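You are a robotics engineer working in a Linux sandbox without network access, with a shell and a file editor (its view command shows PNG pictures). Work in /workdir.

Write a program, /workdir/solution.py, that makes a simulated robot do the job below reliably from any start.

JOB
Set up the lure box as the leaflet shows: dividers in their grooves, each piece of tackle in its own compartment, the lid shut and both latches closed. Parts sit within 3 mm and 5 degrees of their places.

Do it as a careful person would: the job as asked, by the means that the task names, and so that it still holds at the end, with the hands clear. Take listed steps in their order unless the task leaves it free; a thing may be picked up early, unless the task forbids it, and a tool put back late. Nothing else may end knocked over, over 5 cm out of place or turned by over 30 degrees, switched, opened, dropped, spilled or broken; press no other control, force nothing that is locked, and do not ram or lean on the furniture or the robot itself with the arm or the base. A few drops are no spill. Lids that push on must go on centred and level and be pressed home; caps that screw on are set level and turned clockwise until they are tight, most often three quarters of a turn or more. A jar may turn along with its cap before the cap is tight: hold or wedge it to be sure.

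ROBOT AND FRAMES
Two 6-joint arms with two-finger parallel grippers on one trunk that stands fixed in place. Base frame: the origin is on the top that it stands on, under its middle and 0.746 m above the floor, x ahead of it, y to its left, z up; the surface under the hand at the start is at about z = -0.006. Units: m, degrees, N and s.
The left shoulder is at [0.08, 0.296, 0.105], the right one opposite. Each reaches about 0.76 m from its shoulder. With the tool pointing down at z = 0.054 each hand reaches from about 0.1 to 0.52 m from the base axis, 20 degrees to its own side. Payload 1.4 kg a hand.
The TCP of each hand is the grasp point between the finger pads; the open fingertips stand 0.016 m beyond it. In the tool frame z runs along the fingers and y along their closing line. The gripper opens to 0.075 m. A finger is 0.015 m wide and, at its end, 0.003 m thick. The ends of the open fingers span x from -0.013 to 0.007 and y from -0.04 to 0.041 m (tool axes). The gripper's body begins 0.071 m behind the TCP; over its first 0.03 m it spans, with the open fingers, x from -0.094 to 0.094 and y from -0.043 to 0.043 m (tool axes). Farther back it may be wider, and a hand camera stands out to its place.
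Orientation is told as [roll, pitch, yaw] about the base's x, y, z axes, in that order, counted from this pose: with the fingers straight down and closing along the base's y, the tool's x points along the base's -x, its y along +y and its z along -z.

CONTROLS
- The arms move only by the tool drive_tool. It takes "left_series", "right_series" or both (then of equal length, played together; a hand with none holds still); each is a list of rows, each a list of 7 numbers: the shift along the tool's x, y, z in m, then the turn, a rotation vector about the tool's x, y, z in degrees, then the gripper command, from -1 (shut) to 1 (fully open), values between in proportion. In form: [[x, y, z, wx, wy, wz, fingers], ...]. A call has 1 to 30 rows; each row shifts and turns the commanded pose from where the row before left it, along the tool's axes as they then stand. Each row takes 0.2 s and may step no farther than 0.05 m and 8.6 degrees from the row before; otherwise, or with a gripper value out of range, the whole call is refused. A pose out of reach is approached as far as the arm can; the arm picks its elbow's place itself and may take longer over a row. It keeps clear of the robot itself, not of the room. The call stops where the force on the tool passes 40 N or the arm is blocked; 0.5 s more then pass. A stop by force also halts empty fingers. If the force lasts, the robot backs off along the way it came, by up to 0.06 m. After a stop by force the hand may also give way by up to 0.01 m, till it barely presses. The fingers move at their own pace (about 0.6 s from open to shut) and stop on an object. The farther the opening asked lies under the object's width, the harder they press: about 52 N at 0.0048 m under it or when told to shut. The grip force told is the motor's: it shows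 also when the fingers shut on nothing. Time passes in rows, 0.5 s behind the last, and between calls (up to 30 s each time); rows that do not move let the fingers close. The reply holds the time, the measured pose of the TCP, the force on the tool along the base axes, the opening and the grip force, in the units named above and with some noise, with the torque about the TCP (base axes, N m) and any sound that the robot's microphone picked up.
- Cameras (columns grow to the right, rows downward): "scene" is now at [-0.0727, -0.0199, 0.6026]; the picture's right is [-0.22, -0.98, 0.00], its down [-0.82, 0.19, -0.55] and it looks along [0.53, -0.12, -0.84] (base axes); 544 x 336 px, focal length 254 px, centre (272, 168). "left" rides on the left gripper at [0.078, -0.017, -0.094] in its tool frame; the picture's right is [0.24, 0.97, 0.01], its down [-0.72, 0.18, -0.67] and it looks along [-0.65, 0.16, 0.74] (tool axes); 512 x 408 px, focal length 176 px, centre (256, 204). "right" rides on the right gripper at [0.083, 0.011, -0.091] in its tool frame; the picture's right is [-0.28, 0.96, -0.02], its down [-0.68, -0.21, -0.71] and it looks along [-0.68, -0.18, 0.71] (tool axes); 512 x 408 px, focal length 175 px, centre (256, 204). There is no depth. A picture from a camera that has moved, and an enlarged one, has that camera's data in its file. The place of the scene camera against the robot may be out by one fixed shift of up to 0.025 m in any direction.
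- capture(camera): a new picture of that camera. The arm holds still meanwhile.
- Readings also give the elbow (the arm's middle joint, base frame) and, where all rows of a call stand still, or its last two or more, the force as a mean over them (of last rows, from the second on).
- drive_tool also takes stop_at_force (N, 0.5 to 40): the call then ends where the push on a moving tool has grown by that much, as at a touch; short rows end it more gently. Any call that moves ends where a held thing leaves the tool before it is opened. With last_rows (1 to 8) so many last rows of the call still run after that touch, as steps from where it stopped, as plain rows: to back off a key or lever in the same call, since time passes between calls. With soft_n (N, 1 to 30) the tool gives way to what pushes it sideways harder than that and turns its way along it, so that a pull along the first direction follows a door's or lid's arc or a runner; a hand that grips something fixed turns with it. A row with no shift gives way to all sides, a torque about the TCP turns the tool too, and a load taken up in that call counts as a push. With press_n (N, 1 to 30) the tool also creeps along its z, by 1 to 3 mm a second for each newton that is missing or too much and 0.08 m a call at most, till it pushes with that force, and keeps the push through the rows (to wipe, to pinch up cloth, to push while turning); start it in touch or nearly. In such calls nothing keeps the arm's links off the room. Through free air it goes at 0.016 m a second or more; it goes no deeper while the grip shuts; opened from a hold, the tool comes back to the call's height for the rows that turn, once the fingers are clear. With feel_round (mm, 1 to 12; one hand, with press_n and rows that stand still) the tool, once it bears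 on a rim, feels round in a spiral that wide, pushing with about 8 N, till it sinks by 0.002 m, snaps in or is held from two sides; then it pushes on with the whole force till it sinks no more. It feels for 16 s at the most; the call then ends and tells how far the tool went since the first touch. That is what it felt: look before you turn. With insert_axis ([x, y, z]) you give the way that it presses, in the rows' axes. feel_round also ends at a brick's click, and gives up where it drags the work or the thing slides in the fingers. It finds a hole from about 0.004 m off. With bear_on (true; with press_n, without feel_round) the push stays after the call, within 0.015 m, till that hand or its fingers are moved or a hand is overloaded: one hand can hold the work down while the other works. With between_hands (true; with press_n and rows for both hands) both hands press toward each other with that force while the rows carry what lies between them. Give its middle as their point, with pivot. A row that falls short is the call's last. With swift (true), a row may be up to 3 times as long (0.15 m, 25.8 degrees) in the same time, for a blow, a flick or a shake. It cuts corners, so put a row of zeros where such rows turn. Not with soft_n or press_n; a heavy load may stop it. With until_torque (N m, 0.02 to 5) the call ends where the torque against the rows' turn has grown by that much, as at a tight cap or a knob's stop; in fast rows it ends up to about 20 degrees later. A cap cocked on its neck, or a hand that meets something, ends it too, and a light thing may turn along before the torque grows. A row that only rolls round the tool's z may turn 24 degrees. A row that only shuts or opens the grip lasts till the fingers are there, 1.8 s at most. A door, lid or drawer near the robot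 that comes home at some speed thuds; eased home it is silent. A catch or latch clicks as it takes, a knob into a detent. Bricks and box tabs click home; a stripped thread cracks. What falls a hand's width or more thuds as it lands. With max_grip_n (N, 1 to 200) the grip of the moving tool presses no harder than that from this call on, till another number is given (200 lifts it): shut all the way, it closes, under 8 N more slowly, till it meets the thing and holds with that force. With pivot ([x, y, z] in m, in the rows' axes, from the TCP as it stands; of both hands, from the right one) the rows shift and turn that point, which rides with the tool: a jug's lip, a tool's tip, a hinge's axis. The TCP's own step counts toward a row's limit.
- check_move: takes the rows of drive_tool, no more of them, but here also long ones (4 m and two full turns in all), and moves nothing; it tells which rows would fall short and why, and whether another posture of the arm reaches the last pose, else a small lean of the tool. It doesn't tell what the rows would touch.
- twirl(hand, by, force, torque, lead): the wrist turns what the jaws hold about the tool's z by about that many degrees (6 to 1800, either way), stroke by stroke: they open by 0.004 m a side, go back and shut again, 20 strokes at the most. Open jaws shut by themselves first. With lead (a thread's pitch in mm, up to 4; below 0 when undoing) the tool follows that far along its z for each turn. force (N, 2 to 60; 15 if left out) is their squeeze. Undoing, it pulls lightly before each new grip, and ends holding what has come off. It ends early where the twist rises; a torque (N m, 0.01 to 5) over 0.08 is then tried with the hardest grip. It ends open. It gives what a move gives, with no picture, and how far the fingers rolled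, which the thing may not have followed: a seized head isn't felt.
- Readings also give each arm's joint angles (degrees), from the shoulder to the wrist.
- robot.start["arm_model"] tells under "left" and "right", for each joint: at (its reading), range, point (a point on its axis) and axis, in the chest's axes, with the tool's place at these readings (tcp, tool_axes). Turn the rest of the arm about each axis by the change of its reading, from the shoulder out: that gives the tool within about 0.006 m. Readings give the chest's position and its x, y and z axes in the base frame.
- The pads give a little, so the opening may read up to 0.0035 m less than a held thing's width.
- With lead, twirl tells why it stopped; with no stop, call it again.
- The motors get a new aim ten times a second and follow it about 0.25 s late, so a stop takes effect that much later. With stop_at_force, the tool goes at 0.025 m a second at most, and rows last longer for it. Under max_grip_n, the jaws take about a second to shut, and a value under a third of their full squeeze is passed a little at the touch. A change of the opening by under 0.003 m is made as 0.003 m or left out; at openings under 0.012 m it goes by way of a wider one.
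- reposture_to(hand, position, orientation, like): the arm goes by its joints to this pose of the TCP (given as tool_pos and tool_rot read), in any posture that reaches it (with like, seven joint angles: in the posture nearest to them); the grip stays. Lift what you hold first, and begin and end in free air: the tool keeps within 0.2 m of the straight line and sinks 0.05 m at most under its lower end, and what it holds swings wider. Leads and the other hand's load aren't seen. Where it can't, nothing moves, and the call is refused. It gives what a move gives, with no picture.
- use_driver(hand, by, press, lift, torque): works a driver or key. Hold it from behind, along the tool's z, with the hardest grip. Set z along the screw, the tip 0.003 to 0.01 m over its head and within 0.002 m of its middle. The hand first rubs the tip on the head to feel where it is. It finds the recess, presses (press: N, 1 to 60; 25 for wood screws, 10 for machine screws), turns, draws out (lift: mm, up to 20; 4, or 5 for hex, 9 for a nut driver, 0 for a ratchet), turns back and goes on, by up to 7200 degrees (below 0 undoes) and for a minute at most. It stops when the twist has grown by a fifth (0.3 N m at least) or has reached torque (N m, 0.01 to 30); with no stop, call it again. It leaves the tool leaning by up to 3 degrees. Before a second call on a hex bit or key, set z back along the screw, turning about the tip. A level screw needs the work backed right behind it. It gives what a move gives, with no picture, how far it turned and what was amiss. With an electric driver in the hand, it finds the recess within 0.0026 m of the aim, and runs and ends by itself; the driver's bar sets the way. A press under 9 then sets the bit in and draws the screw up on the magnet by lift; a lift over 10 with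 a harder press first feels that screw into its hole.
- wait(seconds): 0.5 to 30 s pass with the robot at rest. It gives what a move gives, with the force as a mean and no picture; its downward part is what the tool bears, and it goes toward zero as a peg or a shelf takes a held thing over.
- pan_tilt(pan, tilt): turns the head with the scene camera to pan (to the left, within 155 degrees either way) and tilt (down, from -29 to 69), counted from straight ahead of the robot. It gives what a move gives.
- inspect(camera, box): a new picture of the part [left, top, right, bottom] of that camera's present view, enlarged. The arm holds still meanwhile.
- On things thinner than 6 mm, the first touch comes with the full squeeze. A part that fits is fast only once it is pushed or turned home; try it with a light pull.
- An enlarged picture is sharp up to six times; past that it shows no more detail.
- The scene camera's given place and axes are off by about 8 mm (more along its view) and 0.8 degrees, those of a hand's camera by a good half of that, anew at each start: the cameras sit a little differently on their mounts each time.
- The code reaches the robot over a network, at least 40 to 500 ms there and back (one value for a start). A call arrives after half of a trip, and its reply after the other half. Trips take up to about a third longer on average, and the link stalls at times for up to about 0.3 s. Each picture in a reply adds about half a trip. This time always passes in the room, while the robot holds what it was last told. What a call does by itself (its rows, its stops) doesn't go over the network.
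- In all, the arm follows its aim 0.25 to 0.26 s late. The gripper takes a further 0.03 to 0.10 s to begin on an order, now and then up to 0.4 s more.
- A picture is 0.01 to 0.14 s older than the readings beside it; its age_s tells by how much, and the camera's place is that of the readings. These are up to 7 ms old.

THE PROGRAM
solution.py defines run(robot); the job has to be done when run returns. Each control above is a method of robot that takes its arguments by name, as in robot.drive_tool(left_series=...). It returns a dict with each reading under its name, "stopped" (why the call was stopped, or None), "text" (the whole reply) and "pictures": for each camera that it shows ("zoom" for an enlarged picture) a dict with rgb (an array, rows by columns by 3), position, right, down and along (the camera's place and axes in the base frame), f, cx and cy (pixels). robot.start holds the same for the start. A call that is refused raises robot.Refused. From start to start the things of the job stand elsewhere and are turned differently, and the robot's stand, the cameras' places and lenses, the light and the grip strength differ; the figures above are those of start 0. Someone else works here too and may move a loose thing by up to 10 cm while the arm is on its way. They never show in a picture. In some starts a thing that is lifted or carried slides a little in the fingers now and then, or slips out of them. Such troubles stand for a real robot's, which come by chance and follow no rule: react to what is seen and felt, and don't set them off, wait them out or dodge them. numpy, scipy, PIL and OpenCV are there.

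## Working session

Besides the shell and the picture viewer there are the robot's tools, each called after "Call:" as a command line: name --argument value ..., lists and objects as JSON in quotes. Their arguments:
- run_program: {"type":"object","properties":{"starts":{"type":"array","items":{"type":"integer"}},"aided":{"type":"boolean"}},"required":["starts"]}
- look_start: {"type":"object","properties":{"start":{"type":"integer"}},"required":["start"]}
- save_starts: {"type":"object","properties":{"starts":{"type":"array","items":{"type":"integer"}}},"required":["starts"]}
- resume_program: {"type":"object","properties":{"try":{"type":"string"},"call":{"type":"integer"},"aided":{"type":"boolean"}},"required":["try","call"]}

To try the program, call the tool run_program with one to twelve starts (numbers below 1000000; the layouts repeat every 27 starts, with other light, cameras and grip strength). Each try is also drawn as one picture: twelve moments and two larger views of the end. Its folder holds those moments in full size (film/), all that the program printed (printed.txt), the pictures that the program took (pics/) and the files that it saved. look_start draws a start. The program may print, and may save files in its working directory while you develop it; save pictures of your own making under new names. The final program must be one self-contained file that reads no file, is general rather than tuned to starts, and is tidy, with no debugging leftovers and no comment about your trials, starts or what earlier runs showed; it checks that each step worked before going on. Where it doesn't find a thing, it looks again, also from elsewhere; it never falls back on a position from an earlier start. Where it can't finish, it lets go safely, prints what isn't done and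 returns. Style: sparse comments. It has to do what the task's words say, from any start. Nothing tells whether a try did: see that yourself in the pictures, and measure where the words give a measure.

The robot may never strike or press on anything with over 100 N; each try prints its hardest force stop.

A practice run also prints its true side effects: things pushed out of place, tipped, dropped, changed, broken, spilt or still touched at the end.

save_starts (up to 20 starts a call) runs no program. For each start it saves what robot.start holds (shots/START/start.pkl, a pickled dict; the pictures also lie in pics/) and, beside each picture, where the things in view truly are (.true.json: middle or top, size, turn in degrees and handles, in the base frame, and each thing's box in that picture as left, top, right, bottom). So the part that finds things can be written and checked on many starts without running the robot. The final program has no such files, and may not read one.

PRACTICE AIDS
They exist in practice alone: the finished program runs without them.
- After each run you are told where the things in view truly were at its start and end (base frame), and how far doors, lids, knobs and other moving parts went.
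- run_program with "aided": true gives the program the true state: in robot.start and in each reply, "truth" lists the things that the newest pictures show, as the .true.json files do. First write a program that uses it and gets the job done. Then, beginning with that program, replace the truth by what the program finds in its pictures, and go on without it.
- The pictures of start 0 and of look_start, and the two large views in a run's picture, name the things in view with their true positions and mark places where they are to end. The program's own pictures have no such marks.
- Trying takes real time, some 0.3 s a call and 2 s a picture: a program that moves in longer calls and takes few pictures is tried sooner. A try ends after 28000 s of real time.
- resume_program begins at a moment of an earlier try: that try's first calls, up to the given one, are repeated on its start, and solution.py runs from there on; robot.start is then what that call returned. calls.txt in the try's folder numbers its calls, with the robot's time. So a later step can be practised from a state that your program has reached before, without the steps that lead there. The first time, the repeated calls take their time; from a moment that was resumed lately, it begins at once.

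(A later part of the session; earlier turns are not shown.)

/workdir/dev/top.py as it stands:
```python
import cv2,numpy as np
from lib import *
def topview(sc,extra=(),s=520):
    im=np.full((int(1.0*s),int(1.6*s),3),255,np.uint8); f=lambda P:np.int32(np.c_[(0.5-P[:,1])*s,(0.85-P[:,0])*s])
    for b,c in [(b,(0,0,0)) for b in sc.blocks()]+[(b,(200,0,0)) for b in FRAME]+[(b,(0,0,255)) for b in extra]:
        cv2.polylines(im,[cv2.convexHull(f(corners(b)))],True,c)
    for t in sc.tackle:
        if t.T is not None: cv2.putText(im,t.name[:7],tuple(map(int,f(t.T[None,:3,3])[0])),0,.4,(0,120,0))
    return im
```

```bash
cd /workdir; sed -n 381,720p dev/p8_job.py; cat dev/p9_run.py
```

```text
            T, quality = scene.fit_lying(thing, [near], T)
        log('seat', thing.name, quality, local(scene.B @ thing.place, T), check(self, thing, T))
        if quality > thing.fair:
            thing.seat = inv(scene.B) @ T
            miss = gap(thing.place, thing.seat)
            thing.done = norm(miss[:2]) < within and miss[2] < within + 0.0008 and norm(miss[3:]) < rad(3)
        return quality

    def let_go(self, thing, hold):
        arm, self.held = hold.arm, None
        arm.set_fingers(thing.width + 0.007)
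        arm.glide(shifted(arm.T, 0.8 * hold.out), rest=2)

    def tool_for(self, thing, hold, T):
        """The tool's pose that has the held thing at T."""
        return grasp(thing, T, hold) @ inv(self.offset)

    def set_down(self, thing, hold, T):
        self.bring(thing, hold, T)
        self.sight_held(thing, hold, False)
        arm, P, G = hold.arm, self.tool_for(thing, hold, T), grasp(thing, T, hold)
        q = arm.solve(P, 0)
        if q is None or min(grip_space(self.scene, thing, arm, False).gaps(q)) < 0.002:
            P = pose(apply(P, PAD) + 0.015 * norm(gap(P, G)[3:]) * UP, G[:3, :3]) @ pose(-PAD)
        if arm.glide(shifted(P, 0.01 * UP), shifted(P, -0.0015 * UP), step=0.005, rest=3) or gap(P, arm.T)[2] > 0.007:
            arm.glide(shifted(P, hold.out))
            self.scene.avoided.append(drum(T, 0.01, 0, 0.01))
            raise Trouble('the %s does not come down onto the table' % thing.name)
        self.let_go(thing, hold)
        thing.T = T

    def lower(self, arm, P):
        """Comes down to just above the pose P. Returns whether nothing was in the way."""
        arm.settle(shifted(P, 0.044 * UP), 0.0006, 6)
        log('hover', gap(P, arm.T)[:3] @ self.scene.B[:3, :3] * 1000)
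        for height, step in ((0.031, 0.004), (0.014, 0.006), (0.003, 0.004)):
            goal = shifted(P, height * UP)
            stopped = arm.glide(goal, step=step)
            log('down', height, stopped, gap(goal, arm.T)[:3] @ self.scene.B[:3, :3] * 1000, self.rig.reply[arm.side + '_wrist_force'])
            if not stopped and 0.003 < gap(goal, arm.T)[2] < 0.006:
                arm.settle(goal, 0.002, 1)
            if stopped or gap(goal, arm.T)[2] > 0.0035:
                return False
        return True

    def leave(self, thing, hold, P):
        """Sets the thing on the box's floor at the tool pose P, lets go and checks how it sits."""
        arm = hold.arm
        if isinstance(thing, Divider):
            for depth in (0.006, 0.012, 0.02):
                stopped = arm.glide(shifted(P, -depth * UP), step=0.004)
                log('home', gap(P, arm.T)[:3] @ self.scene.B[:3, :3] * 1000, self.rig.reply[arm.side + '_wrist_force'])
                if stopped or gap(P, arm.T)[2] < 0.0018:
                    break
            arm.glide(P, step=0.003)
        else:
            arm.settle(shifted(P, 0.0015 * UP), 0.0007, 6)
            log('near', gap(P, arm.T)[:3] @ self.scene.B[:3, :3] * 1000)
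            for _ in range(3):
                if gap(P, arm.T)[2] > 0.0007:
                    arm.settle(P, 0, 1)
        log('set', gap(P, arm.T)[:3] @ self.scene.B[:3, :3] * 1000)
        self.let_go(thing, hold)
        thing.seat = thing.place
        self.sight(thing, arm)

    def set_in(self, thing, hold):
        """Lowers the held thing into its place in the box."""
        scene, arm = self.scene, hold.arm
        nudges = [[0, 0.0015], [0, -0.0015], [0.0012, 0], [-0.0012, 0], [0, 0.003], [0, -0.003]] * isinstance(thing, Divider)
        for nudge in [[0, 0], [0, 0]] + nudges:
            if norm(gap(arm.T, shifted(grasp(thing, scene.B @ thing.place, hold), hold.out))[:3]) > 0.012:
                self.bring(thing, hold, scene.B @ thing.place)
            if self.sight_held(thing, hold, True):
                P = self.tool_for(thing, hold, scene.B @ pose([*nudge, 0]) @ thing.place)
                if self.lower(arm, P) and arm.has(thing):
                    return self.leave(thing, hold, P)
                arm.glide(shifted(P, hold.out), rest=2)
                self.keep(thing, arm)
        if not nudges:
            self.put_aside(thing, hold)
        raise Trouble('the %s does not go into its place' % thing.name)

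    def move_on(self, thing, legs, stop):
        """Takes the thing to its place in the box, or to a stop on the table."""
        _, first, last = legs[0]
        if self.held is not thing:
            if not self.take(thing, first):
                return
            if stop is None and thing in self.scene.tackle and thing.seat is not None and apart(thing.seat, thing.place) < 0.012:
                P = self.tool_for(thing, first, self.scene.B @ thing.place)
                first.arm.glide(shifted(P, 0.004 * UP), step=0.004)
                return self.leave(thing, first, P)
            self.lift(thing, first)
        if stop is None:
            self.set_in(thing, last)
        else:
            self.set_down(thing, last, stop)

    def ends(self, thing):
        """The holds on a thing where it is, and those at its place."""
        scene = self.scene
        firsts = [self.hold] if self.held is thing else holds(scene, thing, scene.where(thing), thing.seat is not None)
        return firsts, holds(scene, thing, scene.B @ thing.place, True)

    def slide(self, body, goals, worth, spared=None):
        """Slides the box or the rack over the table, first clearing its way. Returns whether a slide was to be had."""
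        scene, view = self.scene, self.look_over()
        movable = [t for t in scene.tackle if t is not spared and t.T is not None and top(holds(scene, t, t.T, False)) > 3]
        plan = best_slide(scene, body, goals, worth, view, movable)
        if plan is None:
            log('NO SLIDE', body)
            return False
        log('SLIDE', body, plan.merit, local(scene.pose_of(body), plan.goal), plan.hold[2:5], plan.hold.merit, [t.name for t in plan.in_the_way])
        self.homes.setdefault(body, scene.pose_of(body))
        lane = [around(moved(T, OUTLINES[body])) for T in between(scene.pose_of(body), plan.goal, 4)]
        for thing in plan.in_the_way:
            _, legs, stop = stopover(scene, thing, *self.ends(thing), scene.free_spots(view, lane))
            if not legs:
                raise Trouble('the %s is in the way of the %s' % (thing.name, body))
            self.move_on(thing, legs, stop)
        handle, hold, arm = plan.handle, plan.hold, plan.hold.arm
        self.take(handle, hold)
        grip = inv(scene.pose_of(body)) @ grasp(handle, scene.where(handle), hold)
        arm.glide(*[T @ grip for T in between(scene.pose_of(body), plan.goal, 12)[1:]], step=0.005, rest=2)
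        log('slid', local(plan.goal @ grip, arm.T), self.rig.reply[arm.side + '_wrist_force'])
        T = arm.T @ inv(grip)
        T = pose([*T[:2, 3], scene.z], rz(yaw_of(T)))
        if body == 'box':
            self.known.move_box(T)
            self.known.loosen_box(0.005, 3)
        else:
            scene.rack = T
        self.let_go(handle, hold)
        self.sight(handle, arm)
        log('after', local(plan.goal, scene.pose_of(body)))
        return True

    def begin(self, stroke, styles, opening, skip):
        """Brings an arm to the start of a stroke. Returns the arm and the stroke's poses."""
        found = strokes(self.scene, stroke, styles, opening, skip)
        if not found:
            raise Trouble('no arm reaches it')
        _, arm, style = found[0]
        log('stroke', stroke.__name__, found[0].merit, arm.side, style)
        self.use(arm)
        arm.opening = opening
        for _ in range(3):
            self.go(arm, stroke(self.scene.B, *style)[0])
            if not self.sight_box(self.rig.wide(arm.side)):
                self.find_box()
            poses = stroke(self.scene.B, *style)
            if norm(gap(arm.T, poses[0])[:3]) < 0.012:
                return arm, poses
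        raise Trouble('the box does not stay put')

    # the steps

    def fit_divider(self, groove):
        scene, d = self.scene, self.fitted.get(groove)
        if d is None or d.slot is not None:
            if scene.rack is None and not self.locate(['rack']):
                raise Trouble('the dividers are not to be seen')
            place = pose([*groove, FLOOR])
            lasts = holds(scene, Divider(0), scene.B @ place, True)
            d = max(scene.racked, key=lambda d: top(pairs(d, holds(scene, d, scene.where(d), False), lasts)))
            self.fitted[groove], d.place = d, place
        return self.stow(d)

    def stow(self, thing):
        """Brings a thing one step nearer to its place. Returns whether it is there."""
        scene = self.scene
        self.begun.add(thing)
        if thing.done:
            return True
        if self.held is not thing and scene.where(thing) is None and not self.recover(thing):
            raise Trouble('the %s is not to be seen' % thing.name)
        firsts, lasts = self.ends(thing)
        legs, stop = pairs(thing, firsts, lasts), None
        merit = top(legs)
        log('plan', thing.name, top(firsts), top(lasts), merit)
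        if merit < 5 and thing in scene.tackle and firsts and lasts:
            staged = stopover(scene, thing, firsts, lasts, scene.free_spots(self.look_over()))
            log('stopover', staged[0], staged[1] and staged[2][:3, 3])
            if staged[0] > merit + 2:
                merit, legs, stop = staged
        if merit < (2 if thing.slot is None else 6) and not self.held and self.make_room(thing, firsts, lasts, merit):
            return False
        if not legs:
            raise Trouble('the %s is out of reach' % thing.name)
        self.move_on(thing, legs, stop)
        return thing.done

    def make_room(self, thing, firsts, lasts, merit):
        """Slides the rack or the box so that the thing and its place come within reach."""
        scene = self.scene
        if thing.slot is not None:
            bodies = ['rack', 'box'] if top(firsts) < top([hold for hold in lasts if hold.arm.side == 'right']) else ['box', 'rack']

            def ease(there):
                lasts = holds(there, thing, there.B @ thing.place, True)
                return np.mean([max(-2, top(lasts and pairs(d, holds(there, d, there.where(d), False, styles_of(lasts, 20)), lasts)))
                                for d in {scene.racked[0], scene.racked[-1]}])
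        else:
            bodies, boxed, bare = ['box', 'rack'], thing.seat is not None, scene.supposing('rack', None)
            asides = [(shifted(scene.B, way), 1) for way in ring(0.06, 0, 8)] + [(shifted(scene.B, [9, 9, 0]), 3)]
            styles = list(itertools.product(self.rig.able, TILTS[:3], [0]) if boxed else dict.fromkeys(
                style for T, count in asides for style in styles_of(holds(bare.supposing('box', T), thing, scene.where(thing), False), count)))

            def ease(there):
                found = {hold.arm: hold.merit for hold in reversed(styles and holds(there, thing, there.where(thing), boxed, styles))}
                return max([min(first, top(holds(there, thing, there.B @ thing.place, True, [(arm, tilt, 0) for tilt in TILTS[:3]])))
                            for arm, first in found.items()], default=-np.inf)

        def worth(there, least=max(merit, ease(scene) - 2, 0) + 3):
            gained = ease(there)
            return gained if gained > least else -np.inf

        return any(self.slide(body, poses_around(scene.pose_of(body), 0.15, 0.025, range(-45, 46, 15)), worth, thing) for body in bodies)

    def put_back(self, body):
        """Slides the box or the rack back to about where it stood; the box so that its latches can be reached."""
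        scene, worth = self.scene, latch_room if body == 'box' else lambda there: 10
        home = self.homes.get(body, scene.pose_of(body))

        def near(T, shift, turn):
            return norm(gap(T, home)[:2]) < shift and abs(gap(T, home)[5]) < rad(turn)

        back = near(scene.pose_of(body), 0.04, 23)
        if back and worth(scene) > 2:
            return True
        goals = [(cost, T) for cost, T in poses_around(home, 0.028, 0.014, (-16, 0, 16)) if near(T, 0.032, 20)]
        if self.slide(body, goals, worth):
            return False
        if not back:
            raise Trouble('the way back is not free')
        return True

    def check_seats(self, things):
        """Looks at these things in the box once more, and mends what has shifted."""
        wide = self.look_into_box()
        for thing in things:
            thing.done = self.sight_seat(thing, wide, 0.0022) > thing.fair and thing.done
        for thing in things:
            self.persist(self.stow, thing)
        return True

    def shut_lid(self):
        scene = self.scene
        arm, poses = self.begin(lid_stroke, lid_styles(), CAGE, ['lid', *LATCHES])
        arm.glide(*poses[1:], step=0.008, rest=5)
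        view = self.rig.wide(arm.side)
        self.known.loosen_box(0.004, 1.5)
        self.sight_lid(view)
        if scene.lid or not self.sight_box(view):
            self.find_box()
        return scene.lid == 0

    def close_latch(self, x, presses):
        scene = self.scene
        if scene.latches[x] > 14:
            arm, poses = self.begin(latch_stroke, latch_styles(x), 0, ['lid', x])
            arm.glide(poses[1], step=0.006)
            arm.settle(poses[1], 0.001, 2)
            arm.glide(*poses[2:], step=0.004)
        else:
            arm, poses = self.begin(pinch_stroke, pinch_styles(x), PINCH, ['lid', x])
            self.pinch(arm, *poses, next(presses))
        wide = self.rig.wide(arm.side)
        if not self.sight_box(wide):
            wide = self.find_box()
        near = self.rig.close_up(wide, [[*apply(scene.B, [x, -0.098, 0.035]), 0.04]])
        return scene.sight_latch(x, near) and scene.latches[x] < 4

    def pinch(self, arm, above, on_lid, press):
        """Bears on the lid with one finger, so that the box stays put, and snaps the latch home with the other."""
        out = gap(on_lid, above)[:3]
        arm.glide(shifted(on_lid, 0.17 * out), step=0.005)
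        arm.settle(shifted(on_lid, 0.11 * out), 0.001, 2)
        stopped = arm.press(on_lid, bearing(self.scene.B, on_lid), -press * UP)
        log('press', press, local(on_lid, arm.T), self.rig.reply[arm.side + '_wrist_force'])
        self.rig.sounds.clear()
        for opening in [] if stopped else np.arange(PINCH - 0.008, 0.02, -0.004):
            arm.set_fingers(opening, 45)
            log('pinch', arm.width, self.rig.reply[arm.side + '_grip_force'], self.rig.reply[arm.side + '_wrist_force'])
            if any('click' in sound for sound in self.rig.sounds):
                break
        here = arm.T
        arm.press(here, UP, np.zeros(3))
        arm.glide(shifted(here, out - 0.003 * self.scene.B[:3, 1]), step=0.005)

    def persist(self, step, *arguments, tries=12):
        """Repeats a step till it reports success."""
        for _ in range(tries):
            try:
                if step(*arguments):
                    return
                trouble = Trouble('it did not come right in %d tries' % tries)
            except Trouble as error:
                log('TROUBLE', error)
                trouble = error
        raise trouble

    def can_do_without(self, step):
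        """Whether the job goes on after this step has failed, as nothing is missing from the box for it."""
        return step in (self.stow, self.check_seats, self.put_back) and all(
            t.seat is not None and norm(gap(t.seat, t.place)[:3]) < 0.02 for t in self.begun)

    def withdraw(self):
        """Returns what is still held to where it was taken from, and moves the hands clear."""
        if self.held:
            self.set_down(self.held, self.hold, self.origin)
        self.park()
        return True

    def steps(self):
        yield 'raise the arms', self.raise_arms
        yield 'find the box and the parts', self.survey
        for k, groove in enumerate(GROOVES, 1):
            yield 'fit divider %d' % k, self.fit_divider, groove
        yield 'check the dividers', self.check_seats, self.scene.dividers
        for thing in self.scene.tackle:
            yield 'stow the ' + thing.name, self.stow, thing
        yield 'put the box back', self.put_back, 'box'
        yield 'put the divider block back', self.put_back, 'rack'
        yield 'check the filled box', self.check_seats, self.scene.dividers + self.scene.tackle
        yield 'shut the lid', self.shut_lid
        for side, x in zip(('left', 'right'), LATCHES):
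            yield 'close the %s latch' % side, self.close_latch, x, itertools.chain((18, 25), itertools.repeat(31))


def run(robot):
    job = Job(robot)

    def attempt(name, *step):
        log('==', name)
        try:
            job.persist(*step)
        except (Trouble, robot.Refused) as trouble:
            log('FAILED', name, trouble)
            print('Could not %s: %s.' % (name, trouble))
            return False
        return True

    JOB.append(job)  #D
    steps = job.steps()
    for name, *step in steps:
        if not attempt(name, *step) and not job.can_do_without(step[0]):
            print('Not done: %s.' % '; '.join([name] + [later[0] for later in steps]))
            break
    attempt('move the hands clear', job.withdraw)
```

```bash
cd /workdir; cat dev/p6_scene.py
```

```text
# ---------------------------------------------------------------- the things of the job

GROOVES = [(k * PITCH, -ROW) for k in (-2, -1, 0, 1)] + [(k * PITCH, ROW) for k in (-1, 1)]
SLOT_SHAPE = Shape(corners(block(pose([0, 0, RACK[2]]), [-0.0022, -RACK[1], -0.0001], [0.0022, RACK[1], 0])))
RACK_PARTS = [(Shape(corners(block(pose(), RACK * [-1, -1, 0], RACK)), 'wood'), pose())] + [(SLOT_SHAPE, pose([x, 0, 0])) for x in SLOTS]


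def lid_frame(B, angle):
    return B @ pose([0, 0.087, BOX[2]], rx(-angle))


def lid_block(B, angle):
    return block(lid_frame(B, angle), [-BOX[0], -LID, -0.001], [BOX[0], 0, 0.005])


def tab_block(B, angle):
    return block(lid_frame(B, angle), [-0.03, -0.184, -0.001], [0.03, 0, 0.005])


def latch_frame(B, x, angle):
    return B @ pose([x, -0.088, 0.022], rx(angle))


def disc(radius, bottom, top, tint=None, n=40, at=pose()):
    return Shape(apply(at, np.vstack([ring(radius, bottom, n), ring(radius, top, n)])), tint)


class Part:
    """A thing to grip. It is at T on the table, at seat in the box or at slot in the rack; place is the seat it is to have.

    It is gripped at the height grip with the force squeeze; where it is alike, it may be let go in any of its yaws.
    An outline counts as its own from the quality fair on, and beyond doubt from good on.
    """

    T, seat, slot, place, done = None, None, None, None, False
    squeeze, slack, leans, alike, fair, good, failed = 15, 0.014, (0,), True, 0.25, 0.35, ()


class Divider(Part):
    name, width, slack, grip, squeeze, yaws = 'divider', 0.003, 0.02, 0.028, 200, (90, 270)
    points = np.vstack([lattice([-0.0015, 0.0015], [-0.0395, 0.0395], [0.004, 0.035]),
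                        lattice([-0.0006, 0.0006], [-0.0375, 0.0375], [0, 0.039])])
    shapes, racked_shape = [Shape(points, 'light')], Shape(points)
    balls = np.c_[lattice([0], np.linspace(-0.036, 0.036, 7), [0.003, 0.02, 0.036]), np.full(21, 0.003)]

    def __init__(self, x):
        self.slot, self.measured = pose([x, 0, SLOT_FLOOR]), False

    def solid(self, T):
        return block(T, DIVIDER * [-1, -1, 0], DIVIDER)


class Round(Part):
    yaws, turns, anchor = range(0, 360, 15), 1, (0, 0)

    def __init__(self, name, colour, x, radius, level):
        self.name, self.mark, self.level, self.place = name, colour, level, pose([x, -ROW, FLOOR])
        self.balls = np.vstack([np.c_[ring(self.width / 2 - 0.008, z, 8), np.full(8, 0.008)] for z in (0.008, self.height - 0.008)])
        self.score = round_score(colour, radius, level)

    def solid(self, T):
        return drum(T, self.width / 2, 0, self.height)


class Bobber(Round):
    width, height, grip, leans = 0.031, 0.034, 0.0145, (0, -20, 20)

    def __init__(self, colour, x):
        super().__init__(colour + ' bobber', colour, x, 0.015, 0.015)
        rings = [ring(0.0154 * np.cos(a), self.grip + 0.0154 * np.sin(a), 32) for a in rad(np.arange(-64, 90, 12))]
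        self.ball, self.button = Shape(np.vstack(rings)), disc(0.003, 0.0296, 0.0341, n=42)
        self.shapes = [Shape(np.vstack(rings[4:]), colour), self.ball, Shape(self.button.points[::3])]

    def rolled(self, view, centre, screens):
        """Its turn away from upright, by where its coloured cap and its button show."""
        N, eye = unit(np.random.default_rng(0).normal(size=(1500, 3))), view.T[:3, 3]
        cap, button = ((gather([view], self.mark, P[None], 0.4)[0] - 0.4) * ~behind(P, eye, screens)
                       for P in (centre + 0.015 * N, centre + 0.0185 * N))
        facing = N @ unit(eye - centre)
        axis = N[np.argmax((N @ N.T > -0.3) @ (cap * np.maximum(facing - 0.1, 0)) + 18 * button * (abs(facing) < 0.45) + 3 * N[:, 2])]
        return rot(np.arccos(axis[2]) * unit(np.cross(UP, axis)))


class Tub(Round):
    width, height, grip = 0.032, 0.028, 0.021

    def __init__(self, name, colour, x):
        super().__init__(name + ' tub', colour, x, 0.016, 0.025)
        self.shapes = [disc(0.016, 0.0205, 0.0277, colour)]


class Spool(Round):
    width, height, grip = 0.056, 0.018, 0.011

    def __init__(self, x):
        super().__init__('leader spool', 'pink', x, 0.0215, 0.018)
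        self.shapes = [disc(0.0215, 0.0179, 0.018, 'pink'), disc(0.028, 0.016, 0.018)]


class Bait(Part):
    width, height, grip, level, yaws, turns, alike, leans = 0.019, 0.018, 0.009, 0.01, (0, 180), 16, False, (0, -15, 15)
    fair, good = 0.17, 0.27
    profile = np.array([[-31.3, -29.5, -25, -19.5, -14.4, -5, 5, 15, 25, 31, 34],
                        [1.5, 3.8, 6.2, 7.9, 8.9, 9.7, 9.2, 7.8, 5.4, 3.3, 1.5]]).T / 1000
    points = np.vstack([np.c_[np.full(20, x), ring(wide, 0, 20)[:, :2] * [1, 0.94] + [0, 0.009]] for x, wide in profile])
    lip = Shape(corners(block(pose([-0.0265, -0.0055, 0.009], rz(220)), [0, -0.0006, -0.0055], [0.0125, 0.0006, 0.0055])))
    eye = [disc(radius, 0, 0.0001, tint, n, pose([-0.0225, 0.0028, 0.0152], rx(-22) @ ry(-15)))
           for radius, tint, n in ((0.0015, 'dark', 16), (0.0029, None, 12))]
    eyelets = [disc(0.002, 0.009, 0.0091, None, 10, pose([x, y, 0])) for x, y in ((-0.0335, 0), (0.0358, 0), (-0.0035, -0.0113))]
    balls = beads([-0.028, 0, 0.009, 0.009], [0.026, 0, 0.009, 0.009], 5)

    def __init__(self, colour, x):
        self.name, self.place, self.score = colour + ' crankbait', pose([x + 0.0022, ROW + 0.0005, FLOOR]), bait_score(colour)
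        if colour == 'white':
            self.mark, self.anchor, body = 'red', (-0.024, 0), [Shape(self.points), Shape(self.points[:100], 'warm')]
        else:
            self.mark, self.anchor, body = colour, (0, 0), [Shape(self.points, 'cool' if colour == 'blue' else 'warm')]
        self.shapes = body + [self.lip] + self.eye + self.eyelets

    def solid(self, T):
        return block(T, [-0.037, -0.013, 0], [0.035, 0.01, self.height], 0.008)


class Handle(Part):
    """A place where the box or the rack is gripped to slide it."""

    yaws, squeeze, alike = (0, 180), 200, False

    def __init__(self, name, width, grip, seat=None, slot=None):
        self.name, self.width, self.grip, self.seat, self.slot = name, width, grip, seat, slot


def fence(*points):
    """Balls along the lines through these points."""
    return np.vstack([beads([*a, 0.003], [*b, 0.003], int(norm(np.subtract(a, b)) / 0.015) + 2) for a, b in zip(points, points[1:])])


HANDLES = {'rack': [Handle('rack', 2 * RACK[1], 0.01, slot=pose([x, 0, 0])) for x in (0, -0.034, 0.034, -0.068, 0.068, -0.09, 0.09)],
           'box': [Handle('box', WALL, 0.041, seat=pose([x, y, 0], rz(a)))
                   for x, y, a in [(x, 0, 0) for x in (-0.022, 0.022, -0.066, 0.066, -0.11, 0.11)] +
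                   [(x, y, 90) for x in (-0.1335, 0.1335) for y in (-0.03, 0.03)]]}
OUTLINES = {'rack': fence(*[(0.1 * i, 0.045 * j, 0.01) for i, j in ((1, 1), (1, -1), (-1, -1), (-1, 1), (1, 1))]),
            'box': np.vstack([fence((0, -0.085, 0.02), (0.057, -0.115, 0.02), (0.093, -0.115, 0.02), (0.133, -0.085, 0.02),
                                    (0.133, 0.087, 0.02), (0, 0.087, 0.02)) * [side, 1, 1, 1] for side in (1, -1)] +
                             [fence((0.133, 0.09, 0.045), (0.133, 0.2, 0.177), (-0.133, 0.2, 0.177), (-0.133, 0.09, 0.045))])}


def tackle_list():
    """The tackle in the leaflet's order."""
    return [Bobber('red', -0.1105), Tub('split shot', 'blue', -0.066), Bobber('yellow', -0.022), Tub('swivel', 'purple', 0.022),
            Spool(0.0885), Bait('orange', -2 * PITCH), Bait('blue', 0), Bait('white', 2 * PITCH)]


class Scene:
    """Where everything is."""
    avoided = []  #D

    def __init__(self, rig):
        self.rig, self.tackle, self.dividers = rig, tackle_list(), [Divider(x) for x in SLOTS]
        self.lid, self.latches, self.rack, self.furniture = LID_OPEN, {x: LATCH_OPEN for x in LATCHES}, None, []
        self.supposed_box, self.avoided = None, []

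    @property
    def B(self):
        return self.rig.known.box() if self.supposed_box is None else self.supposed_box

    @property
    def z(self):
        return self.B[2, 3]

    @property
    def bands(self):
        return box_bands if self.lid else shut_box_bands

    @property
    def racked(self):
        return [d for d in self.dividers if d.slot is not None]

    def where(self, thing):
        if thing.slot is not None:
            return None if self.rack is None else self.rack @ thing.slot
        return thing.T if thing.seat is None else self.B @ thing.seat

    def pose_of(self, body):
        return self.B if body == 'box' else self.rack

    def supposing(self, body, T):
        """The scene as it would be with the 'box' or the 'rack' at T."""
        scene = copy.copy(self)
        scene.supposed_box, scene.rack = (T, self.rack) if body == 'box' else (self.supposed_box, T)
        return scene

    def blocks(self, skip=()):
        B, (x, y, z) = self.B, BOX
        out = self.furniture + [block(B, [-x, c - WALL / 2, 0], [x, c + WALL / 2, z]) for c in (WALL / 2 - y, 0, y - WALL / 2)]
        out += [block(B, [c - WALL / 2, -y, 0], [c + WALL / 2, y, z]) for c in (WALL / 2 - x, x - WALL / 2)]
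        if 'ribs' not in skip:
            out += [block(B, [k * PITCH - 0.0036, a, 0], [k * PITCH + 0.0036, b, 0.043]) for k in range(-2, 3)
                    for a, b in ((-y, -0.079), (-0.0045, 0.0045), (0.079, y))]
        if 'lid' not in skip:
            out += [lid_block(B, self.lid), tab_block(B, self.lid)]
        out += [block(latch_frame(B, c, angle), [-0.018, -0.008, -0.003], [0.018, 0.007, 0.031])
                for c, angle in self.latches.items() if c not in skip]
        if self.rack is not None and 'rack' not in skip:
            out.append(block(self.rack, RACK * [-1, -1, 0], RACK))
        return out + [t.solid(self.where(t)) for t in self.dividers + self.tackle if t not in skip and self.where(t) is not None]

    def space(self, arm, width, load=None, skip=(), dip=0.0, planning=False):
        """The arm's free space. For planning, the other arm counts as parked."""
        others = [around(part) for part in arm.other.parts(arm.other.parked if planning else None)]
        return Space(arm, self.blocks(skip) + others, self.z, width, load, dip)

    def open_to(self, P, margin=0.0, also=()):
        return Solids(self.furniture + FRAME + list(also)).distances(P).min(0) > margin

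    def in_box(self, T):
        return (np.abs(inv(self.B) @ T)[:2, 3] < BOX[:2]).all()

    def on_rack(self, T, margin=0.0):
        return self.rack is not None and (np.abs(inv(self.rack) @ T)[:2, 3] < RACK[:2] + margin).all()

    def mask(self, view, also=()):
        """The view with the box, the furniture and these solids hidden."""
        latches = [block(latch_frame(self.B, x, a), [-0.02, -0.009, -0.004], [0.02, 0.008, 0.033]) for x, a in self.latches.items()]
        view.veil = lid_block(self.B, self.lid)
        return view.without(self.furniture + latches + [block(self.B, BOX * [-1, -1, 0], BOX)] + list(also))

    def screens(self, views, T, skip):
        """The solids that may stand between the cameras and a thing at T."""
        blocks = self.blocks(['lid', 'ribs', *skip])
        sight = np.vstack([np.linspace(T[:3, 3], view.T[:3, 3], 20) for view in views])
        return list(itertools.compress(blocks, Solids(blocks).distances(sight).min(1) < 0.06))

    def find_box(self, views, centre, reach):
        """The box's rough pose. A short search also allows for the tackle in it and for a shut lid."""
        look, least = ('green', 0.75) if reach > 0.3 else ('dusky', 0.5)
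        starts = seeds(views, look, self.z + 0.025, lambda P: norm(P - centre, axis=1) < reach, 150)
        T, score = spot(views, box_score(look), starts, self.z, 16, 0.13, spread=0.02)
        log('rough box', score)
        return T if score > least else None

    def find_furniture(self, views):
        def near(P):
            return norm(P - self.B[:3, 3], axis=1) < 0.75

        self.furniture = []
        wall, score = spot(views, wall_score, seeds(views, 'olive', self.z, near, 200), self.z, 24, 0.5, spread=0.03)
        if score > 0.1 and (apply(inv(wall), [self.B[:3, 3], *ARM_BASE.values()])[:, 1] < -0.05).all():
            self.furniture.append(block(wall, [-2, 0, 0], [2, 1, 2]))
        starts = seeds(views, 'busy', self.z + 0.044, lambda P: near(P) & self.open_to(P), 900)
        leaflet, score = spot(views, leaflet_score, starts, self.z, 18, 0.2, (-0.106, 0.026), 0.015)
        if score > 0.55:
            wide, high = LEAFLET_SIZE
            self.furniture += [block(leaflet @ LEAFLET, [-wide - 0.005, -0.003, 0], [wide + 0.005, 0.01, high + 0.005]),
                               block(leaflet, [-wide, 0.09, 0], [wide, 0.2, 0.15])]
        return score > 0.55

    def find_rack(self, views, centre, reach):
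        """Looks for the block with the dividers. Returns whether it was found."""
        views = [self.mask(view) for view in views]
        starts = seeds(views, 'slats', self.z + 0.03, lambda P: norm(P - centre, axis=1) < reach, 600)
        T, _ = spot(views, rack_score, starts, self.z, 12, 0.1, spread=0.015)
        if T is None:
            return False
        starts = apply(T, lattice(np.linspace(-0.03, 0.03, 21), [-0.01, 0, 0.01], [0]))
        T, _ = spot(views, slots_score, starts, self.z, 60, 0.08, spread=0.003)
        if self.rack is not None and T[:3, 0] @ self.rack[:3, 0] < 0:
            T = T @ pose(R=rz(180))
        return self.sight_rack(views, T) and self.sight_rack(views, self.rack)

    def wood_overlap(self, view, T):
        """How well the wood in the view agrees with the block at T."""
        body, near = (view.paint(np.zeros_like(view.hidden), corners(block(T, size * [-1, -1, 0], size))) for size in (RACK, RACK * [1.7, 1, 1]))
        seen, wood = (near > 0) & (view.hidden == 0), layer(view, 'wood')
        bare = body > view.without([d.solid(T @ d.slot) for d in self.racked]).hidden
        return (bare * wood)[seen].sum() / (np.maximum(bare, wood)[seen].sum() + 1)

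    def sight_rack(self, views, guess=None):
        """Measures the block, and how the dividers stand in its slots. It is easily taken to be a slot or two off."""
        fits, start = [], self.rack if guess is None else guess
        for x in np.r_[-0.004, 0.004, np.linspace(-0.068, 0.068, 17)]:
            T = start @ pose([x, 0, 0])
            T, quality = match(views, RACK_PARTS, T, [0.004, 0.006, 0, 0, 0, 0.03], [d.solid(T @ d.slot) for d in self.racked])
            if not any(self.in_box(pose(p)) for p in corners(block(T, 0.005 - RACK, RACK - 0.005))):
                anew = guess is not None or abs((inv(start) @ T)[0, 3]) > 0.016
                fits.append((quality + 0.5 * self.wood_overlap(views[0], T) - 0.05 * anew, quality, T, anew))
        _, quality, T, anew = max(fits, key=lambda fit: fit[0], default=(0, 0, start, False))
        log('rack', T[:3, 3], yaw_of(T), quality, anew, 2 * (_ - quality + 0.05 * anew))
        if quality < 0.27 + 0.03 * anew:
            return False
        self.rack = T
        if anew:
            for d, seen in zip(self.racked, sorted((Divider(x) for x in SLOTS), key=lambda d: -self.sight_slot(d, views))):
                d.slot, d.measured = seen.slot, seen.measured
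        else:
            for d in self.racked:
                self.sight_slot(d, views)
        return True

    def sight_slot(self, d, views):
        before, pivot = self.where(d), 0.006 * UP
        slant = max(abs(unit(apply(inv(before), view.T[:3, 3]))[0]) for view in views)
        if d.measured and not 0.15 < slant < 0.6:
            return 1.0
        screens = self.screens(views, before, [other for other in self.racked if abs(other.slot[0, 3] - d.slot[0, 3]) < 0.01])
        starts = itertools.product([0] if d.measured else [0, -0.016, 0.016], [-4, 4])
        T, quality = best_fit(match(views, [(d.racked_shape, pose())], before @ pose(pivot + [0, y, 0], ry(lean)) @ pose(-pivot),
                                    [0.0005, 0.006, 0.0005, 0, 0.05, 0.006], screens, pivot) for y, lean in starts)
        if quality > d.fair:
            d.slot, d.measured = d.slot @ pose([0, (inv(before) @ T)[1, 3], 0]), slant > 0.15
        return quality

    def find_tackle(self, thing, views, centre, reach, least=0.0):
        """Looks for one piece of tackle on the table. Returns whether it was found."""
        others = [t.solid(t.T) for t in self.tackle if t is not thing and t.T is not None]
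        views = [self.mask(view, others) for view in views]
        starts = seeds(views, thing.mark, self.z + thing.level, lambda P: norm(P - centre, axis=1) < reach)
        fits = [(None, 0.0)]
        while len(fits) < 4 and fits[-1][1] < thing.good:
            T, score = spot(views, thing.score, starts, self.z, thing.turns, 0.03, thing.anchor, 0.004)
            if score < 0.5:
                break
            starts = starts[norm(starts - apply(T, [*thing.anchor, thing.level]), axis=1) > 0.015]
            ray = gap(shifted(T, thing.level * UP), views[0].T)[:3]
            raised = shifted(T, ray * RACK[2] / ray[2])
            fits.append(self.fit_lying(thing, views, raised if self.on_rack(raised) and self.on_rack(T, 0.4 * thing.width) else T))
            log('found', thing.name, fits[-1][0][:3, 3], yaw_of(fits[-1][0]), score, fits[-1][1])
        T, quality = best_fit(fits)
        if quality < max(least, thing.fair):
            return False
        thing.T = T
        return True

    def find_in_box(self, thing, view):
        """The likeliest pose of a piece of tackle in the box."""
        others = [t.solid(self.where(t)) for t in self.tackle if t is not thing and t.seat is not None]
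        starts = seeds([view.without(others)], thing.mark, self.z + FLOOR + thing.level,
                       lambda P: (np.abs(apply(inv(self.B), P)) < BOX - 0.008).all(1), 12)
        guesses = [pose(p, self.B[:3, :3] @ rz(yaw)) @ pose(-np.r_[thing.anchor, 0])
                   for p in starts for yaw in range(0, 360, 360 if thing.alike else 30)]
        return best_fit(self.fit_lying(thing, [view], T) for T in [self.B @ thing.place] + guesses)[0]

    def fit_lying(self, thing, views, T):
        """Fits a piece of tackle that lies near T, either way round. From near by, a bobber may be seen to have rolled."""
        middle, sigma = thing.grip * UP, [0.003, 0.0035, 0.0002, 0, 0, 0.1 * (not thing.alike)]
        ground = FLOOR if self.in_box(T) else RACK[2] * self.on_rack(T)
        T = pose([*apply(T, middle)[:2], self.z + ground], rz(yaw_of(T if T[2, 2] > 0.9999 else self.B)))
        fits = [self.outline(thing, views, T @ pose(R=rz(turn)), sigma) for turn in (0, 180)[:2 - thing.alike]]
        if isinstance(thing, Bobber) and norm(gap(T, views[0].T)[:3]) < 0.36:
            return self.fit_rolled(thing, views, fits[0][0]) or fits[0]
        return best_fit(fits)

    def fit_rolled(self, bobber, views, T):
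        """Fits a bobber near T that does not stand upright, else returns None. A glint in its middle may look like its button."""
        screens, middle = self.screens(views, T, [bobber]), bobber.grip * UP
        ray = unit(apply(T, middle) - views[0].T[:3, 3])

        def button(S):
            return match(views, [(bobber.button, pose())], S, [0.0003, 0.0003, 0, 0, 0, 0], screens)[1]

        if button(T) > 0.35:
            return None
        centre = apply(best_fit(match(views, [(bobber.ball, pose())], shifted(T, s * ray), [0.002] * 3 + [0] * 3, screens)
                                for s in (-0.01, 0, 0.01))[0], middle)
        turns = [np.eye(3), bobber.rolled(views[0], centre, screens)] + [rz(a) @ ry(42) @ rz(-a) for a in range(0, 360, 40)]
        fits = [self.outline(bobber, views, pose(centre, R) @ pose(-middle), [0.001] * 3 + [0.1, 0.1, 0]) for R in turns]
        T, quality = max(fits, key=lambda fit: fit[1] + (0.04 if fit[0][2, 2] > 0.92 else -0.08 * (fit[0][:3, 2] @ ray < -0.93)))
        log('rolled', quality, fits[0][1], button(T), deg(np.arccos(T[2, 2])))
        beyond_doubt = quality > bobber.good and (button(T) > 0.3 or quality > fits[0][1] + 0.17)
        return (T, quality) if T[2, 2] < 0.92 and beyond_doubt else None

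    def fit_held(self, thing, views, T, pads):
        """Fits a thing that is held near T. It may have slid or turned between the pads."""
        spin, turn = pose(), np.array([0, 0, 0, 0, 0.05, 0])
        if isinstance(thing, Divider):
            sigma, turn = [0.0006, 0.004, 0.002, 0.03, 0.012, 0.01], np.roll(turn, -1)
        elif isinstance(thing, Bait):
            sigma = [0.002, 0.002, 0.0015, 0, 0.05, 0.05]
        else:
            sigma, spin = [0.0025, 0.0015, 0.0018, 0, 0, 0], pose(R=rz(yaw_of(inv(T) @ pads)))

        def fit(slip, doubt, odds):
            S, quality = self.outline(thing, views, pads @ slip @ inv(pads) @ T @ spin, doubt)
            return quality - odds - 18 * norm(apply(S, thing.grip * UP) - apply(T, thing.grip * UP)), S @ inv(spin), quality

        plain, others = fit(pose(), sigma, 0), []
        if plain[2] < 0.46:
            others += [fit(pose(p), sigma, 0.02) for p in lattice(np.linspace(-0.012, 0.012, 5), [0], [-0.007, 0, 0.007])]
        if plain[2] < 0.4 and not isinstance(thing, Bobber):
            others += [fit(pose(R=ry(a)), sigma + turn, 0.05 + abs(a) / 1000) for a in (-36, -24, -12, 12, 24, 36)]
        return max([plain] + [other for other in others if other[2] > 0.22 + thing.good / 2], key=lambda found: found[0])[1:]

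    def fit_depth(self, thing, view, T, quality):
        """At a flat angle, a thing's size tells its distance better than the table's height does."""
        ray = unit(apply(T, thing.grip * UP) - view.T[:3, 3])
        fits = [self.outline(thing, [view], shifted(T, s * ray), [0.003, 0.003, 0.002, 0, 0, 0])
                for s in np.linspace(-0.024, 0.024, 7) if ray[2] > -0.63 and thing.alike]
        return best_fit([(T, quality + 0.05)] + fits)[0]

    def outline(self, thing, views, T, sigma):
        return match(views, [(shape, pose()) for shape in thing.shapes], T, sigma, self.screens(views, T, [thing]), thing.grip * UP)

    def refresh(self, view, but=None):
        """Notes the tackle that has been moved, as far as this view tells."""
        for thing in self.tackle:
            if thing is not but and thing.T is not None:
                score = thing.score(lambda name, points, unseen=0.0: gather([view], name, apply(thing.T, points)[None], unseen))
                before = thing.T
                if score[0] < 0.4 and self.find_tackle(thing, [view], before[:3, 3], 0.13) and norm(gap(before, thing.T)[:3]) < 0.015:
                    thing.T = before

    def free_spots(self, view, reserved=()):
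        """Bare places on the table, each with its distance to the nearest thing."""
        P = lattice(np.arange(0.1, 0.6, 0.02), np.arange(-0.7, 0.4, 0.02), [self.z])
        patch = np.vstack([ring(0.02, 0, 6), ring(0.04, 0), ring(0.055, 0, 24)])
        bare = gather([self.mask(view)], 'plain', P[:, None] + patch).min(1) > 0.3
        box = block(self.B, BOX * [-1, -1, 0], BOX + [0, 0.11, 0])
        room = Solids(self.blocks() + FRAME + self.avoided + [box, *reserved]).distances(P).min(0)
        return P[bare & (room > 0.05)], room[bare & (room > 0.05)]

    def sight_latch(self, x, view):
        """Measures a latch's angle by its orange outline."""
        orange, scores = (layer(view, 'orange') - 0.4) * (view.hidden == 0), []
        for angle in range(int(LATCH_OPEN) + 1):
            mask, T = np.zeros_like(view.hidden), latch_frame(self.B, x, angle)
            for lo, hi in (([-0.018, -0.0035, 0.002], [0.018, -0.0005, 0.03]), ([-0.018, -0.009, 0.0275], [0.018, 0.0065, 0.031])):
                view.paint(mask, corners(block(T, lo, hi)))
            scores.append(orange[mask > 0].sum() / (np.count_nonzero(mask) + 50))
        log('latch', x, np.argmax(scores), max(scores))
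        if max(scores) > 0.1:
            self.latches[x] = float(np.argmax(scores))
        return max(scores) > 0.1
```

```bash
cd /workdir; cat dev/k22.py; cat dev/ed.py; sed -n 1,200p dev/sim.py; cat dev/p1_body.py
```

```text
from snap import *
from top import topview
i,job,(th,)=list(snaps('041_start421','stow',530,560))[-1]; sc=job.scene
cv2.imwrite('/tmp/a.png',topview(sc)); print(th.T[:3,3],[a.calibrated for a in job.arms.values()])
for arm in job.arms.values():
    sp=grip_space(sc,th,arm,False)
    for tilt in (0,-15,-30,-36,-42,-48,10,20,30,40):
        o=[]
        for lean in (-30,-15,0,15,30):
            for yaw in (0,180):
                G=grasp(th,th.T,Hold(0,arm,tilt,lean,yaw,None)); q=arm.solve(G,2)
                if q is not None: o.append('%d/%d:%d,%d,%d'%(lean,yaw,*(np.array(sp.gaps(q))*1e3),guard_gap(arm.side,q-arm.errors)*1e3))
        if o: print(arm.side,tilt,' '.join(o))
def edit(f,*pairs):
    p='/workdir/dev/'+f; s=open(p).read()
    for a,b in pairs:
        if isinstance(a,tuple):
            assert s.count(a[0])==1,(f,a,s.count(a[0])); i=s.index(a[0]); j=s.index(a[1],i) if a[1] else len(s); s=s[:i]+b+s[j:]
        else:
            assert s.count(a)==1,(f,a,s.count(a)); s=s.replace(a,b)
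    open(p,'w').write(s)
"""sim.py seed[,seed..] start... : the planner alone, with teleports. Seeds > 0 add noise and moved things."""
from snap import *
import time
def load_job(n):
    b,pic,T,hidden,white,lenses=pickle.load(open('sims/%s.pkl'%n,'rb')); job=Un(io.BytesIO(b)).load(); fresh={t.name:t for t in tackle_list()}
    for t in job.scene.tackle: t.__dict__.update(fresh[t.name].__dict__)
    v=View(pic,T); v.hidden,v.white=hidden,white; job.overview=v; job.rig.lenses=lenses; job.begun=set()
    for a in job.arms.values(): a.shunned=[]
    for t in job.scene.tackle:
        if t.T is not None and t.T[2,2]<.99: t.T=pose([*apply(t.T,t.grip*UP)[:2],job.scene.z])
    return job
class SArm(Arm):
    def put(s,q):
        for _ in range(3): s.links=s.links+q-s.q
    def follow(s,way,step=0,**o):
        s.width=s.opening or s.width
        for a,b in zip([s.q]+way,way):
            for q in np.linspace(a,b,6)[1:]:
                if guard_gap(s.side,q-s.errors)<0: s.shunned.append(q); s.rig.ev.append('BARRED'); return BARRED
        if way: s.put(way[-1])
    def settle(s,T,*a): return norm(gap(s.T,T)[:3])
    def press(s,*a): pass
    def anchor(s): s.adrift=False
    def set_fingers(s,o,force=None): s.opening=o; s.width=o or s.rig.wanted.width
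class Sim(Job):
    def face(s,*a): pass
    def calibrate(s,arm):
        s.rig.ev.append('cal'+arm.side)
        if len(s.viewpoints(arm,s.box_outline(),60))<4: s.rig.able.remove(arm); raise Trouble('no view')
        arm.calibrated=True
    def look_over(s):
        if not s.held: s.park()
        return s.overview
    def check_seats(s,t): return True
    def sight(s,thing,arm):
        s.rig.wanted=thing; sc=s.scene; r=s.rng
        if thing.seat is not None: thing.done=not isinstance(thing,Handle); return
        if not s.fuzz: return
        if thing.slot is not None:
            if not isinstance(thing,Handle) and not hasattr(thing,'seen'): thing.seen=1; thing.slot=thing.slot@pose([0,r.normal()*.003,0])
        elif not hasattr(thing,'seen'):
            thing.seen=1; thing.T=nudged(thing.T,[*r.normal(size=2)*.002,0,0,0,0])
            if r.random()<.12:
                P,room=sc.free_spots(s.overview); P=P[norm(P-thing.T[:3,3],axis=1)<.1]
                if len(P): thing.T=pose(P[r.integers(len(P))],thing.T[:3,:3]@rz(r.normal()*15*(not thing.alike))); s.rig.ev.append('(moved)')
    def sight_held(s,*a): return True
    def set_down(s,*a): s.rig.ev.append('stop'); return Job.set_down(s,*a)
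    def begin(s,stroke,styles,opening,skip):
        found=strokes(s.scene,stroke,styles,opening,skip)
        if not found: raise Trouble('no arm reaches it')
        m,arm,style=found[0]; s.use(arm); arm.opening=arm.width=opening; poses=stroke(s.scene.B,*style); s.go(arm,poses[0])
        if m<2: s.rig.ev.append('%s:%.0f'%(stroke.__name__[:5],m))
        return arm,poses
    def shut_lid(s):
        arm,poses=s.begin(lid_stroke,lid_styles(),CAGE,['lid',*LATCHES])
        if arm.glide(*poses[1:]): return False
        s.scene.lid=0; return True
    def close_latch(s,x,p):
        arm,poses=s.begin(latch_stroke,latch_styles(x),0,['lid',x])
        if arm.glide(*poses[1:]): return False
        s.scene.latches[x]=7; arm,poses=s.begin(pinch_stroke,pinch_styles(x),PINCH,['lid',x]); return not arm.glide(poses[1],poses[0])
def sim(a):
    seed,n=a; job=load_job(n); job.__class__=Sim; job.rng=np.random.default_rng([seed,int(n)]); job.fuzz=seed>0; ev=job.rig.ev=[]; out=[]; t0=time.time()
    for arm in job.arms.values(): arm.__class__=SArm
    if seed:
        r=job.rng; job.known.move_box(nudged(job.scene.B,[*r.normal(size=2)*.003,0,0,0,r.normal()*.01])); job.scene.rack=nudged(job.scene.rack,[*r.normal(size=2)*.003,0,0,0,r.normal()*.01])
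        for side in ARM_BASE: job.known.x[Calibration.ARM[side]][:6]=r.normal(size=6)*[1,1,1,2.3,2.3,2.3]
    def log(t):
        if os.environ.get('V'): print(t)
        w=t.split()
        if w[0]=='SLIDE': ev.append('S:'+w[1])
        elif w[0]=='NO': ev.append('no:'+w[2])
        elif w[0]=='TROUBLE': ev.append('T:'+t[-22:])
        elif w[0]=='take' and float([x for x in w if x[-1].isdigit()][0])<3: ev.append('tight')
    lib.LOG[:]=[log]
    for name,*step in list(job.steps())[2:]:
        try: job.persist(*step); bad=0
        except Trouble as e: bad=1
        if ev: out.append(''.join(w[0] for w in name.split()[-2:])+' '+' '.join(e for k,e in enumerate(ev) if e not in ev[max(0,k-2):k] or e[0] in 'Ss')); ev.clear()
        if bad: out.append('FAILED'); break
    if bad: f=io.BytesIO(); job.rng=None; job.__class__=Job; [setattr(a,'__class__',Arm) for a in job.arms.values()]; Pk(f).dump(job); open('/tmp/fail%s_%d.pkl'%(n,seed),'wb').write(f.getvalue())
    if bad or os.environ.get('V'):
        from top import topview; cv2.imwrite('/tmp/top%s.png'%n,topview(job.scene))
    print(n,seed,'%ds'%(time.time()-t0),' | '.join(out)[:400]+' FAILED'*bad,flush=True)
if __name__=='__main__':
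    from multiprocessing import Pool
    with Pool(2) as P: P.map(sim,[(int(s),n) for s in sys.argv[1].split(',') for n in sys.argv[2:] or sorted(f[:-4] for f in os.listdir('sims'))],1)
def failed(n,seed):
    a=load_job(n); job=Un(open('/tmp/fail%s_%d.pkl'%(n,seed),'rb')).load(); job.overview=a.overview; job.rig.lenses=a.rig.lenses; fresh={t.name:t for t in tackle_list()}
    for t in job.scene.tackle: t.__dict__.update(fresh[t.name].__dict__)
    job.__class__=Sim
    for arm in job.arms.values(): arm.__class__=SArm
    return job
def hs(l,n=8): return [(h.arm.side[0],round(float(h.merit),1),*h[2:5]) for h in l[:n]]

# ---------------------------------------------------------------- solids: blocks, and balls (x, y, z, radius)

def beads(a, b, n):
    return np.linspace(np.array(a, float), np.array(b, float), n)


def moved(T, balls):
    return np.c_[apply(T, balls[:, :3]), balls[:, 3]]


def block(T, lo, hi, rounding=0.0):
    """The span from lo to hi in the frame T; its upright edges may be rounded."""
    lo, hi = np.array(lo, float), np.array(hi, float)
    return T @ pose((lo + hi) / 2), (hi - lo) / 2, rounding


def drum(T, radius, bottom, top):
    return block(T, [-radius, -radius, bottom], [radius, radius, top], radius)


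def around(balls):
    """A block that holds these balls."""
    middle = balls[:, :3].mean(0)
    axes = np.linalg.svd(balls[:, :3] - middle)[2].T
    local = (balls[:, :3] - middle) @ axes
    return block(pose(middle, axes), (local - balls[:, 3:]).min(0), (local + balls[:, 3:]).max(0))


def corners(b):
    return apply(b[0], b[1] * np.array([[i, j, k] for i in (-1, 1) for j in (-1, 1) for k in (-1, 1)]))


class Solids:
    def __init__(self, blocks):
        self.blocks = list(blocks)
        self.T, self.half, self.rounding = (np.array([b[k] for b in blocks]) for k in range(3))

    def distances(self, P, pick=slice(None)):
        T, half, r = self.T[pick], self.half[pick], self.rounding[pick, None]
        d = np.abs((P[None] - T[:, None, :3, 3]) @ T[:, :3, :3]) - half[:, None]
        x, y, z = d[..., 0] + r, d[..., 1] + r, d[..., 2]
        flat = np.hypot(np.maximum(x, 0), np.maximum(y, 0)) + np.minimum(np.maximum(x, y), 0) - r
        return np.hypot(np.maximum(flat, 0), np.maximum(z, 0)) + np.minimum(np.maximum(flat, z), 0)

    def clearance(self, balls, most=0.05):
        """The least distance to any of the balls, counted up to most."""
        middle = balls[:, :3].mean(0)
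        size = (norm(balls[:, :3] - middle, axis=1) + balls[:, 3]).max()
        near = self.distances(middle[None])[:, 0] < size + most
        return min(most, (self.distances(balls[:, :3], near) - balls[:, 3]).min()) if near.any() else most


# ---------------------------------------------------------------- the robot's body

OPEN, TIP = 0.075, 0.0163


def finger_balls():
    """One finger, its pad in the plane y = 0: a triangle that thickens towards the hand."""
    z, back, front, thick = np.array([[-60, -50, -40, -20, -10, 0, 16], [-94, -66, -50, -33, -27, -20, -5],
                                      [12.5, 11.7, 11, 9.4, 8.7, 8, 6], [23, 22, 18, 10.5, 6.5, 4.3, 2.4]]) / 1000
    rows = []
    for h in np.array([15, 11, 7, 3, -1, -5, -10, -15, -21, -28, -37, -48]) / 1000:
        r = np.interp(h, z, thick) / 2
        rows.append(beads([np.interp(h, z, back) + r, r, h, r], [np.interp(h, z, front) - r, r, h, r], 3 + int(h < 5)))
    return np.vstack(rows)


FINGER = finger_balls()
HEEL = beads([-0.088, 0.012, -0.069, 0.012], [0.002, 0.012, -0.069, 0.012], 6)
PALM = np.array([[x, y, -0.086, 0.018] for x in (-0.081, -0.056, -0.032, -0.007) for y in (-0.029, 0, 0.029)])
BARREL = beads([-0.044, 0, -0.115, 0.032], [-0.044, 0, -0.19, 0.032], 4)
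STALK = {side: np.vstack([beads([0, 0, -0.125, 0.012], [0.09, y, -0.107, 0.012], 5), [0.09, y, -0.105, 0.026]])
         for side, y in (('left', -0.016), ('right', 0.016))}
MAST = [drum(pose(), 0.053, -0.02, 0.04), drum(pose(), 0.042, 0, 0.095), drum(pose([0, 0, 0.08], ry(-19.5)), 0.02, 0, 0.48)]
FRAME = MAST + [block(pose(p * [1, 1, 0]), [-0.042, -0.107, -0.02], [0.039, 0.107, 0.009]) for p in ARM_BASE.values()] + [
    drum(pose(p * [1, 1, 0]), 0.04, 0, 0.13) for p in ARM_BASE.values()]


def hand_parts(side, width):
    finger, heel, flip = FINGER + [0, width / 2, 0, 0], HEEL + [0, width / 2, 0, 0], [1, -1, 1, 1]
    return [finger, finger * flip, heel, heel * flip, PALM, BARREL, STALK[side]]


def link_parts(side, q, stand):
    """The tool's pose, and the wrist, forearm and upper arm."""
    T, (_, shoulder, elbow, wrist, knuckle, _), axes = chain(side, q)
    crook = elbow + 0.06 * rot(rad(FORE_BEND - 90) * axes[1]) @ unit(wrist - elbow)
    joint = np.array([[*wrist, 0.045], [*knuckle, 0.04], [*(knuckle - 0.06 * axes[4]), 0.042]])
    parts = [joint, beads([*crook, 0.05], [*wrist, 0.036], 7), beads([*shoulder, 0.042], [*elbow, 0.048], 7)]
    return stand @ T, [moved(stand, part) for part in parts]


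GUARDED = np.vstack([beads([-3, 32, -3, 16], [-84, 49, -65, 16], 5), beads([-2, 52, -58, 13], [-52, 51, -70, 13], 4)])
GUARDED = np.vstack([GUARDED, GUARDED * [1, -1, 1, 1], beads([-27, -4, -130, 15], [85, 18, -112, 15], 5)]) / 1000
RODS = np.array([[0, 0, 0, 0, 0, 32, 52], [14, 0, 75, -178, 0, 530, 20], [-160, 0, 580, -150, 0, 640, 130],
                 [62, 223, 31, 62, 377, 31, 41], [60, 300, 0, 60, 300, 110, 46],
                 [62, -223, 31, 62, -377, 31, 41], [60, -300, 0, 60, -300, 110, 46]]) / 1000


def guard_gap(side, q):
    """How far a joint command is from being refused because the robot would meet itself. The fingers count as open."""
    T, (wrist, forearm, upper) = link_parts(side, q, pose())
    balls = np.vstack([np.c_[np.vstack([forearm, wrist])[:, :3], [0.043] * 8 + [0.049, 0.039]],
                       moved(T, GUARDED * [1, 1 if side == 'right' else -1, 1, 1])])
    rods = np.vstack([[*upper[0, :3], *upper[-1, :3], 0.046], RODS])[:, None]
    P, d = balls[:, :3] - rods[..., :3], rods[..., 3:6] - rods[..., :3]
    gaps = norm(P - np.clip((P * d).sum(2) / (d * d).sum(2), 0, 1)[..., None] * d, axis=2) - balls[:, 3] - rods[..., 6]
    return min(gaps[0, len(forearm):].min(), gaps[1:].min())
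```

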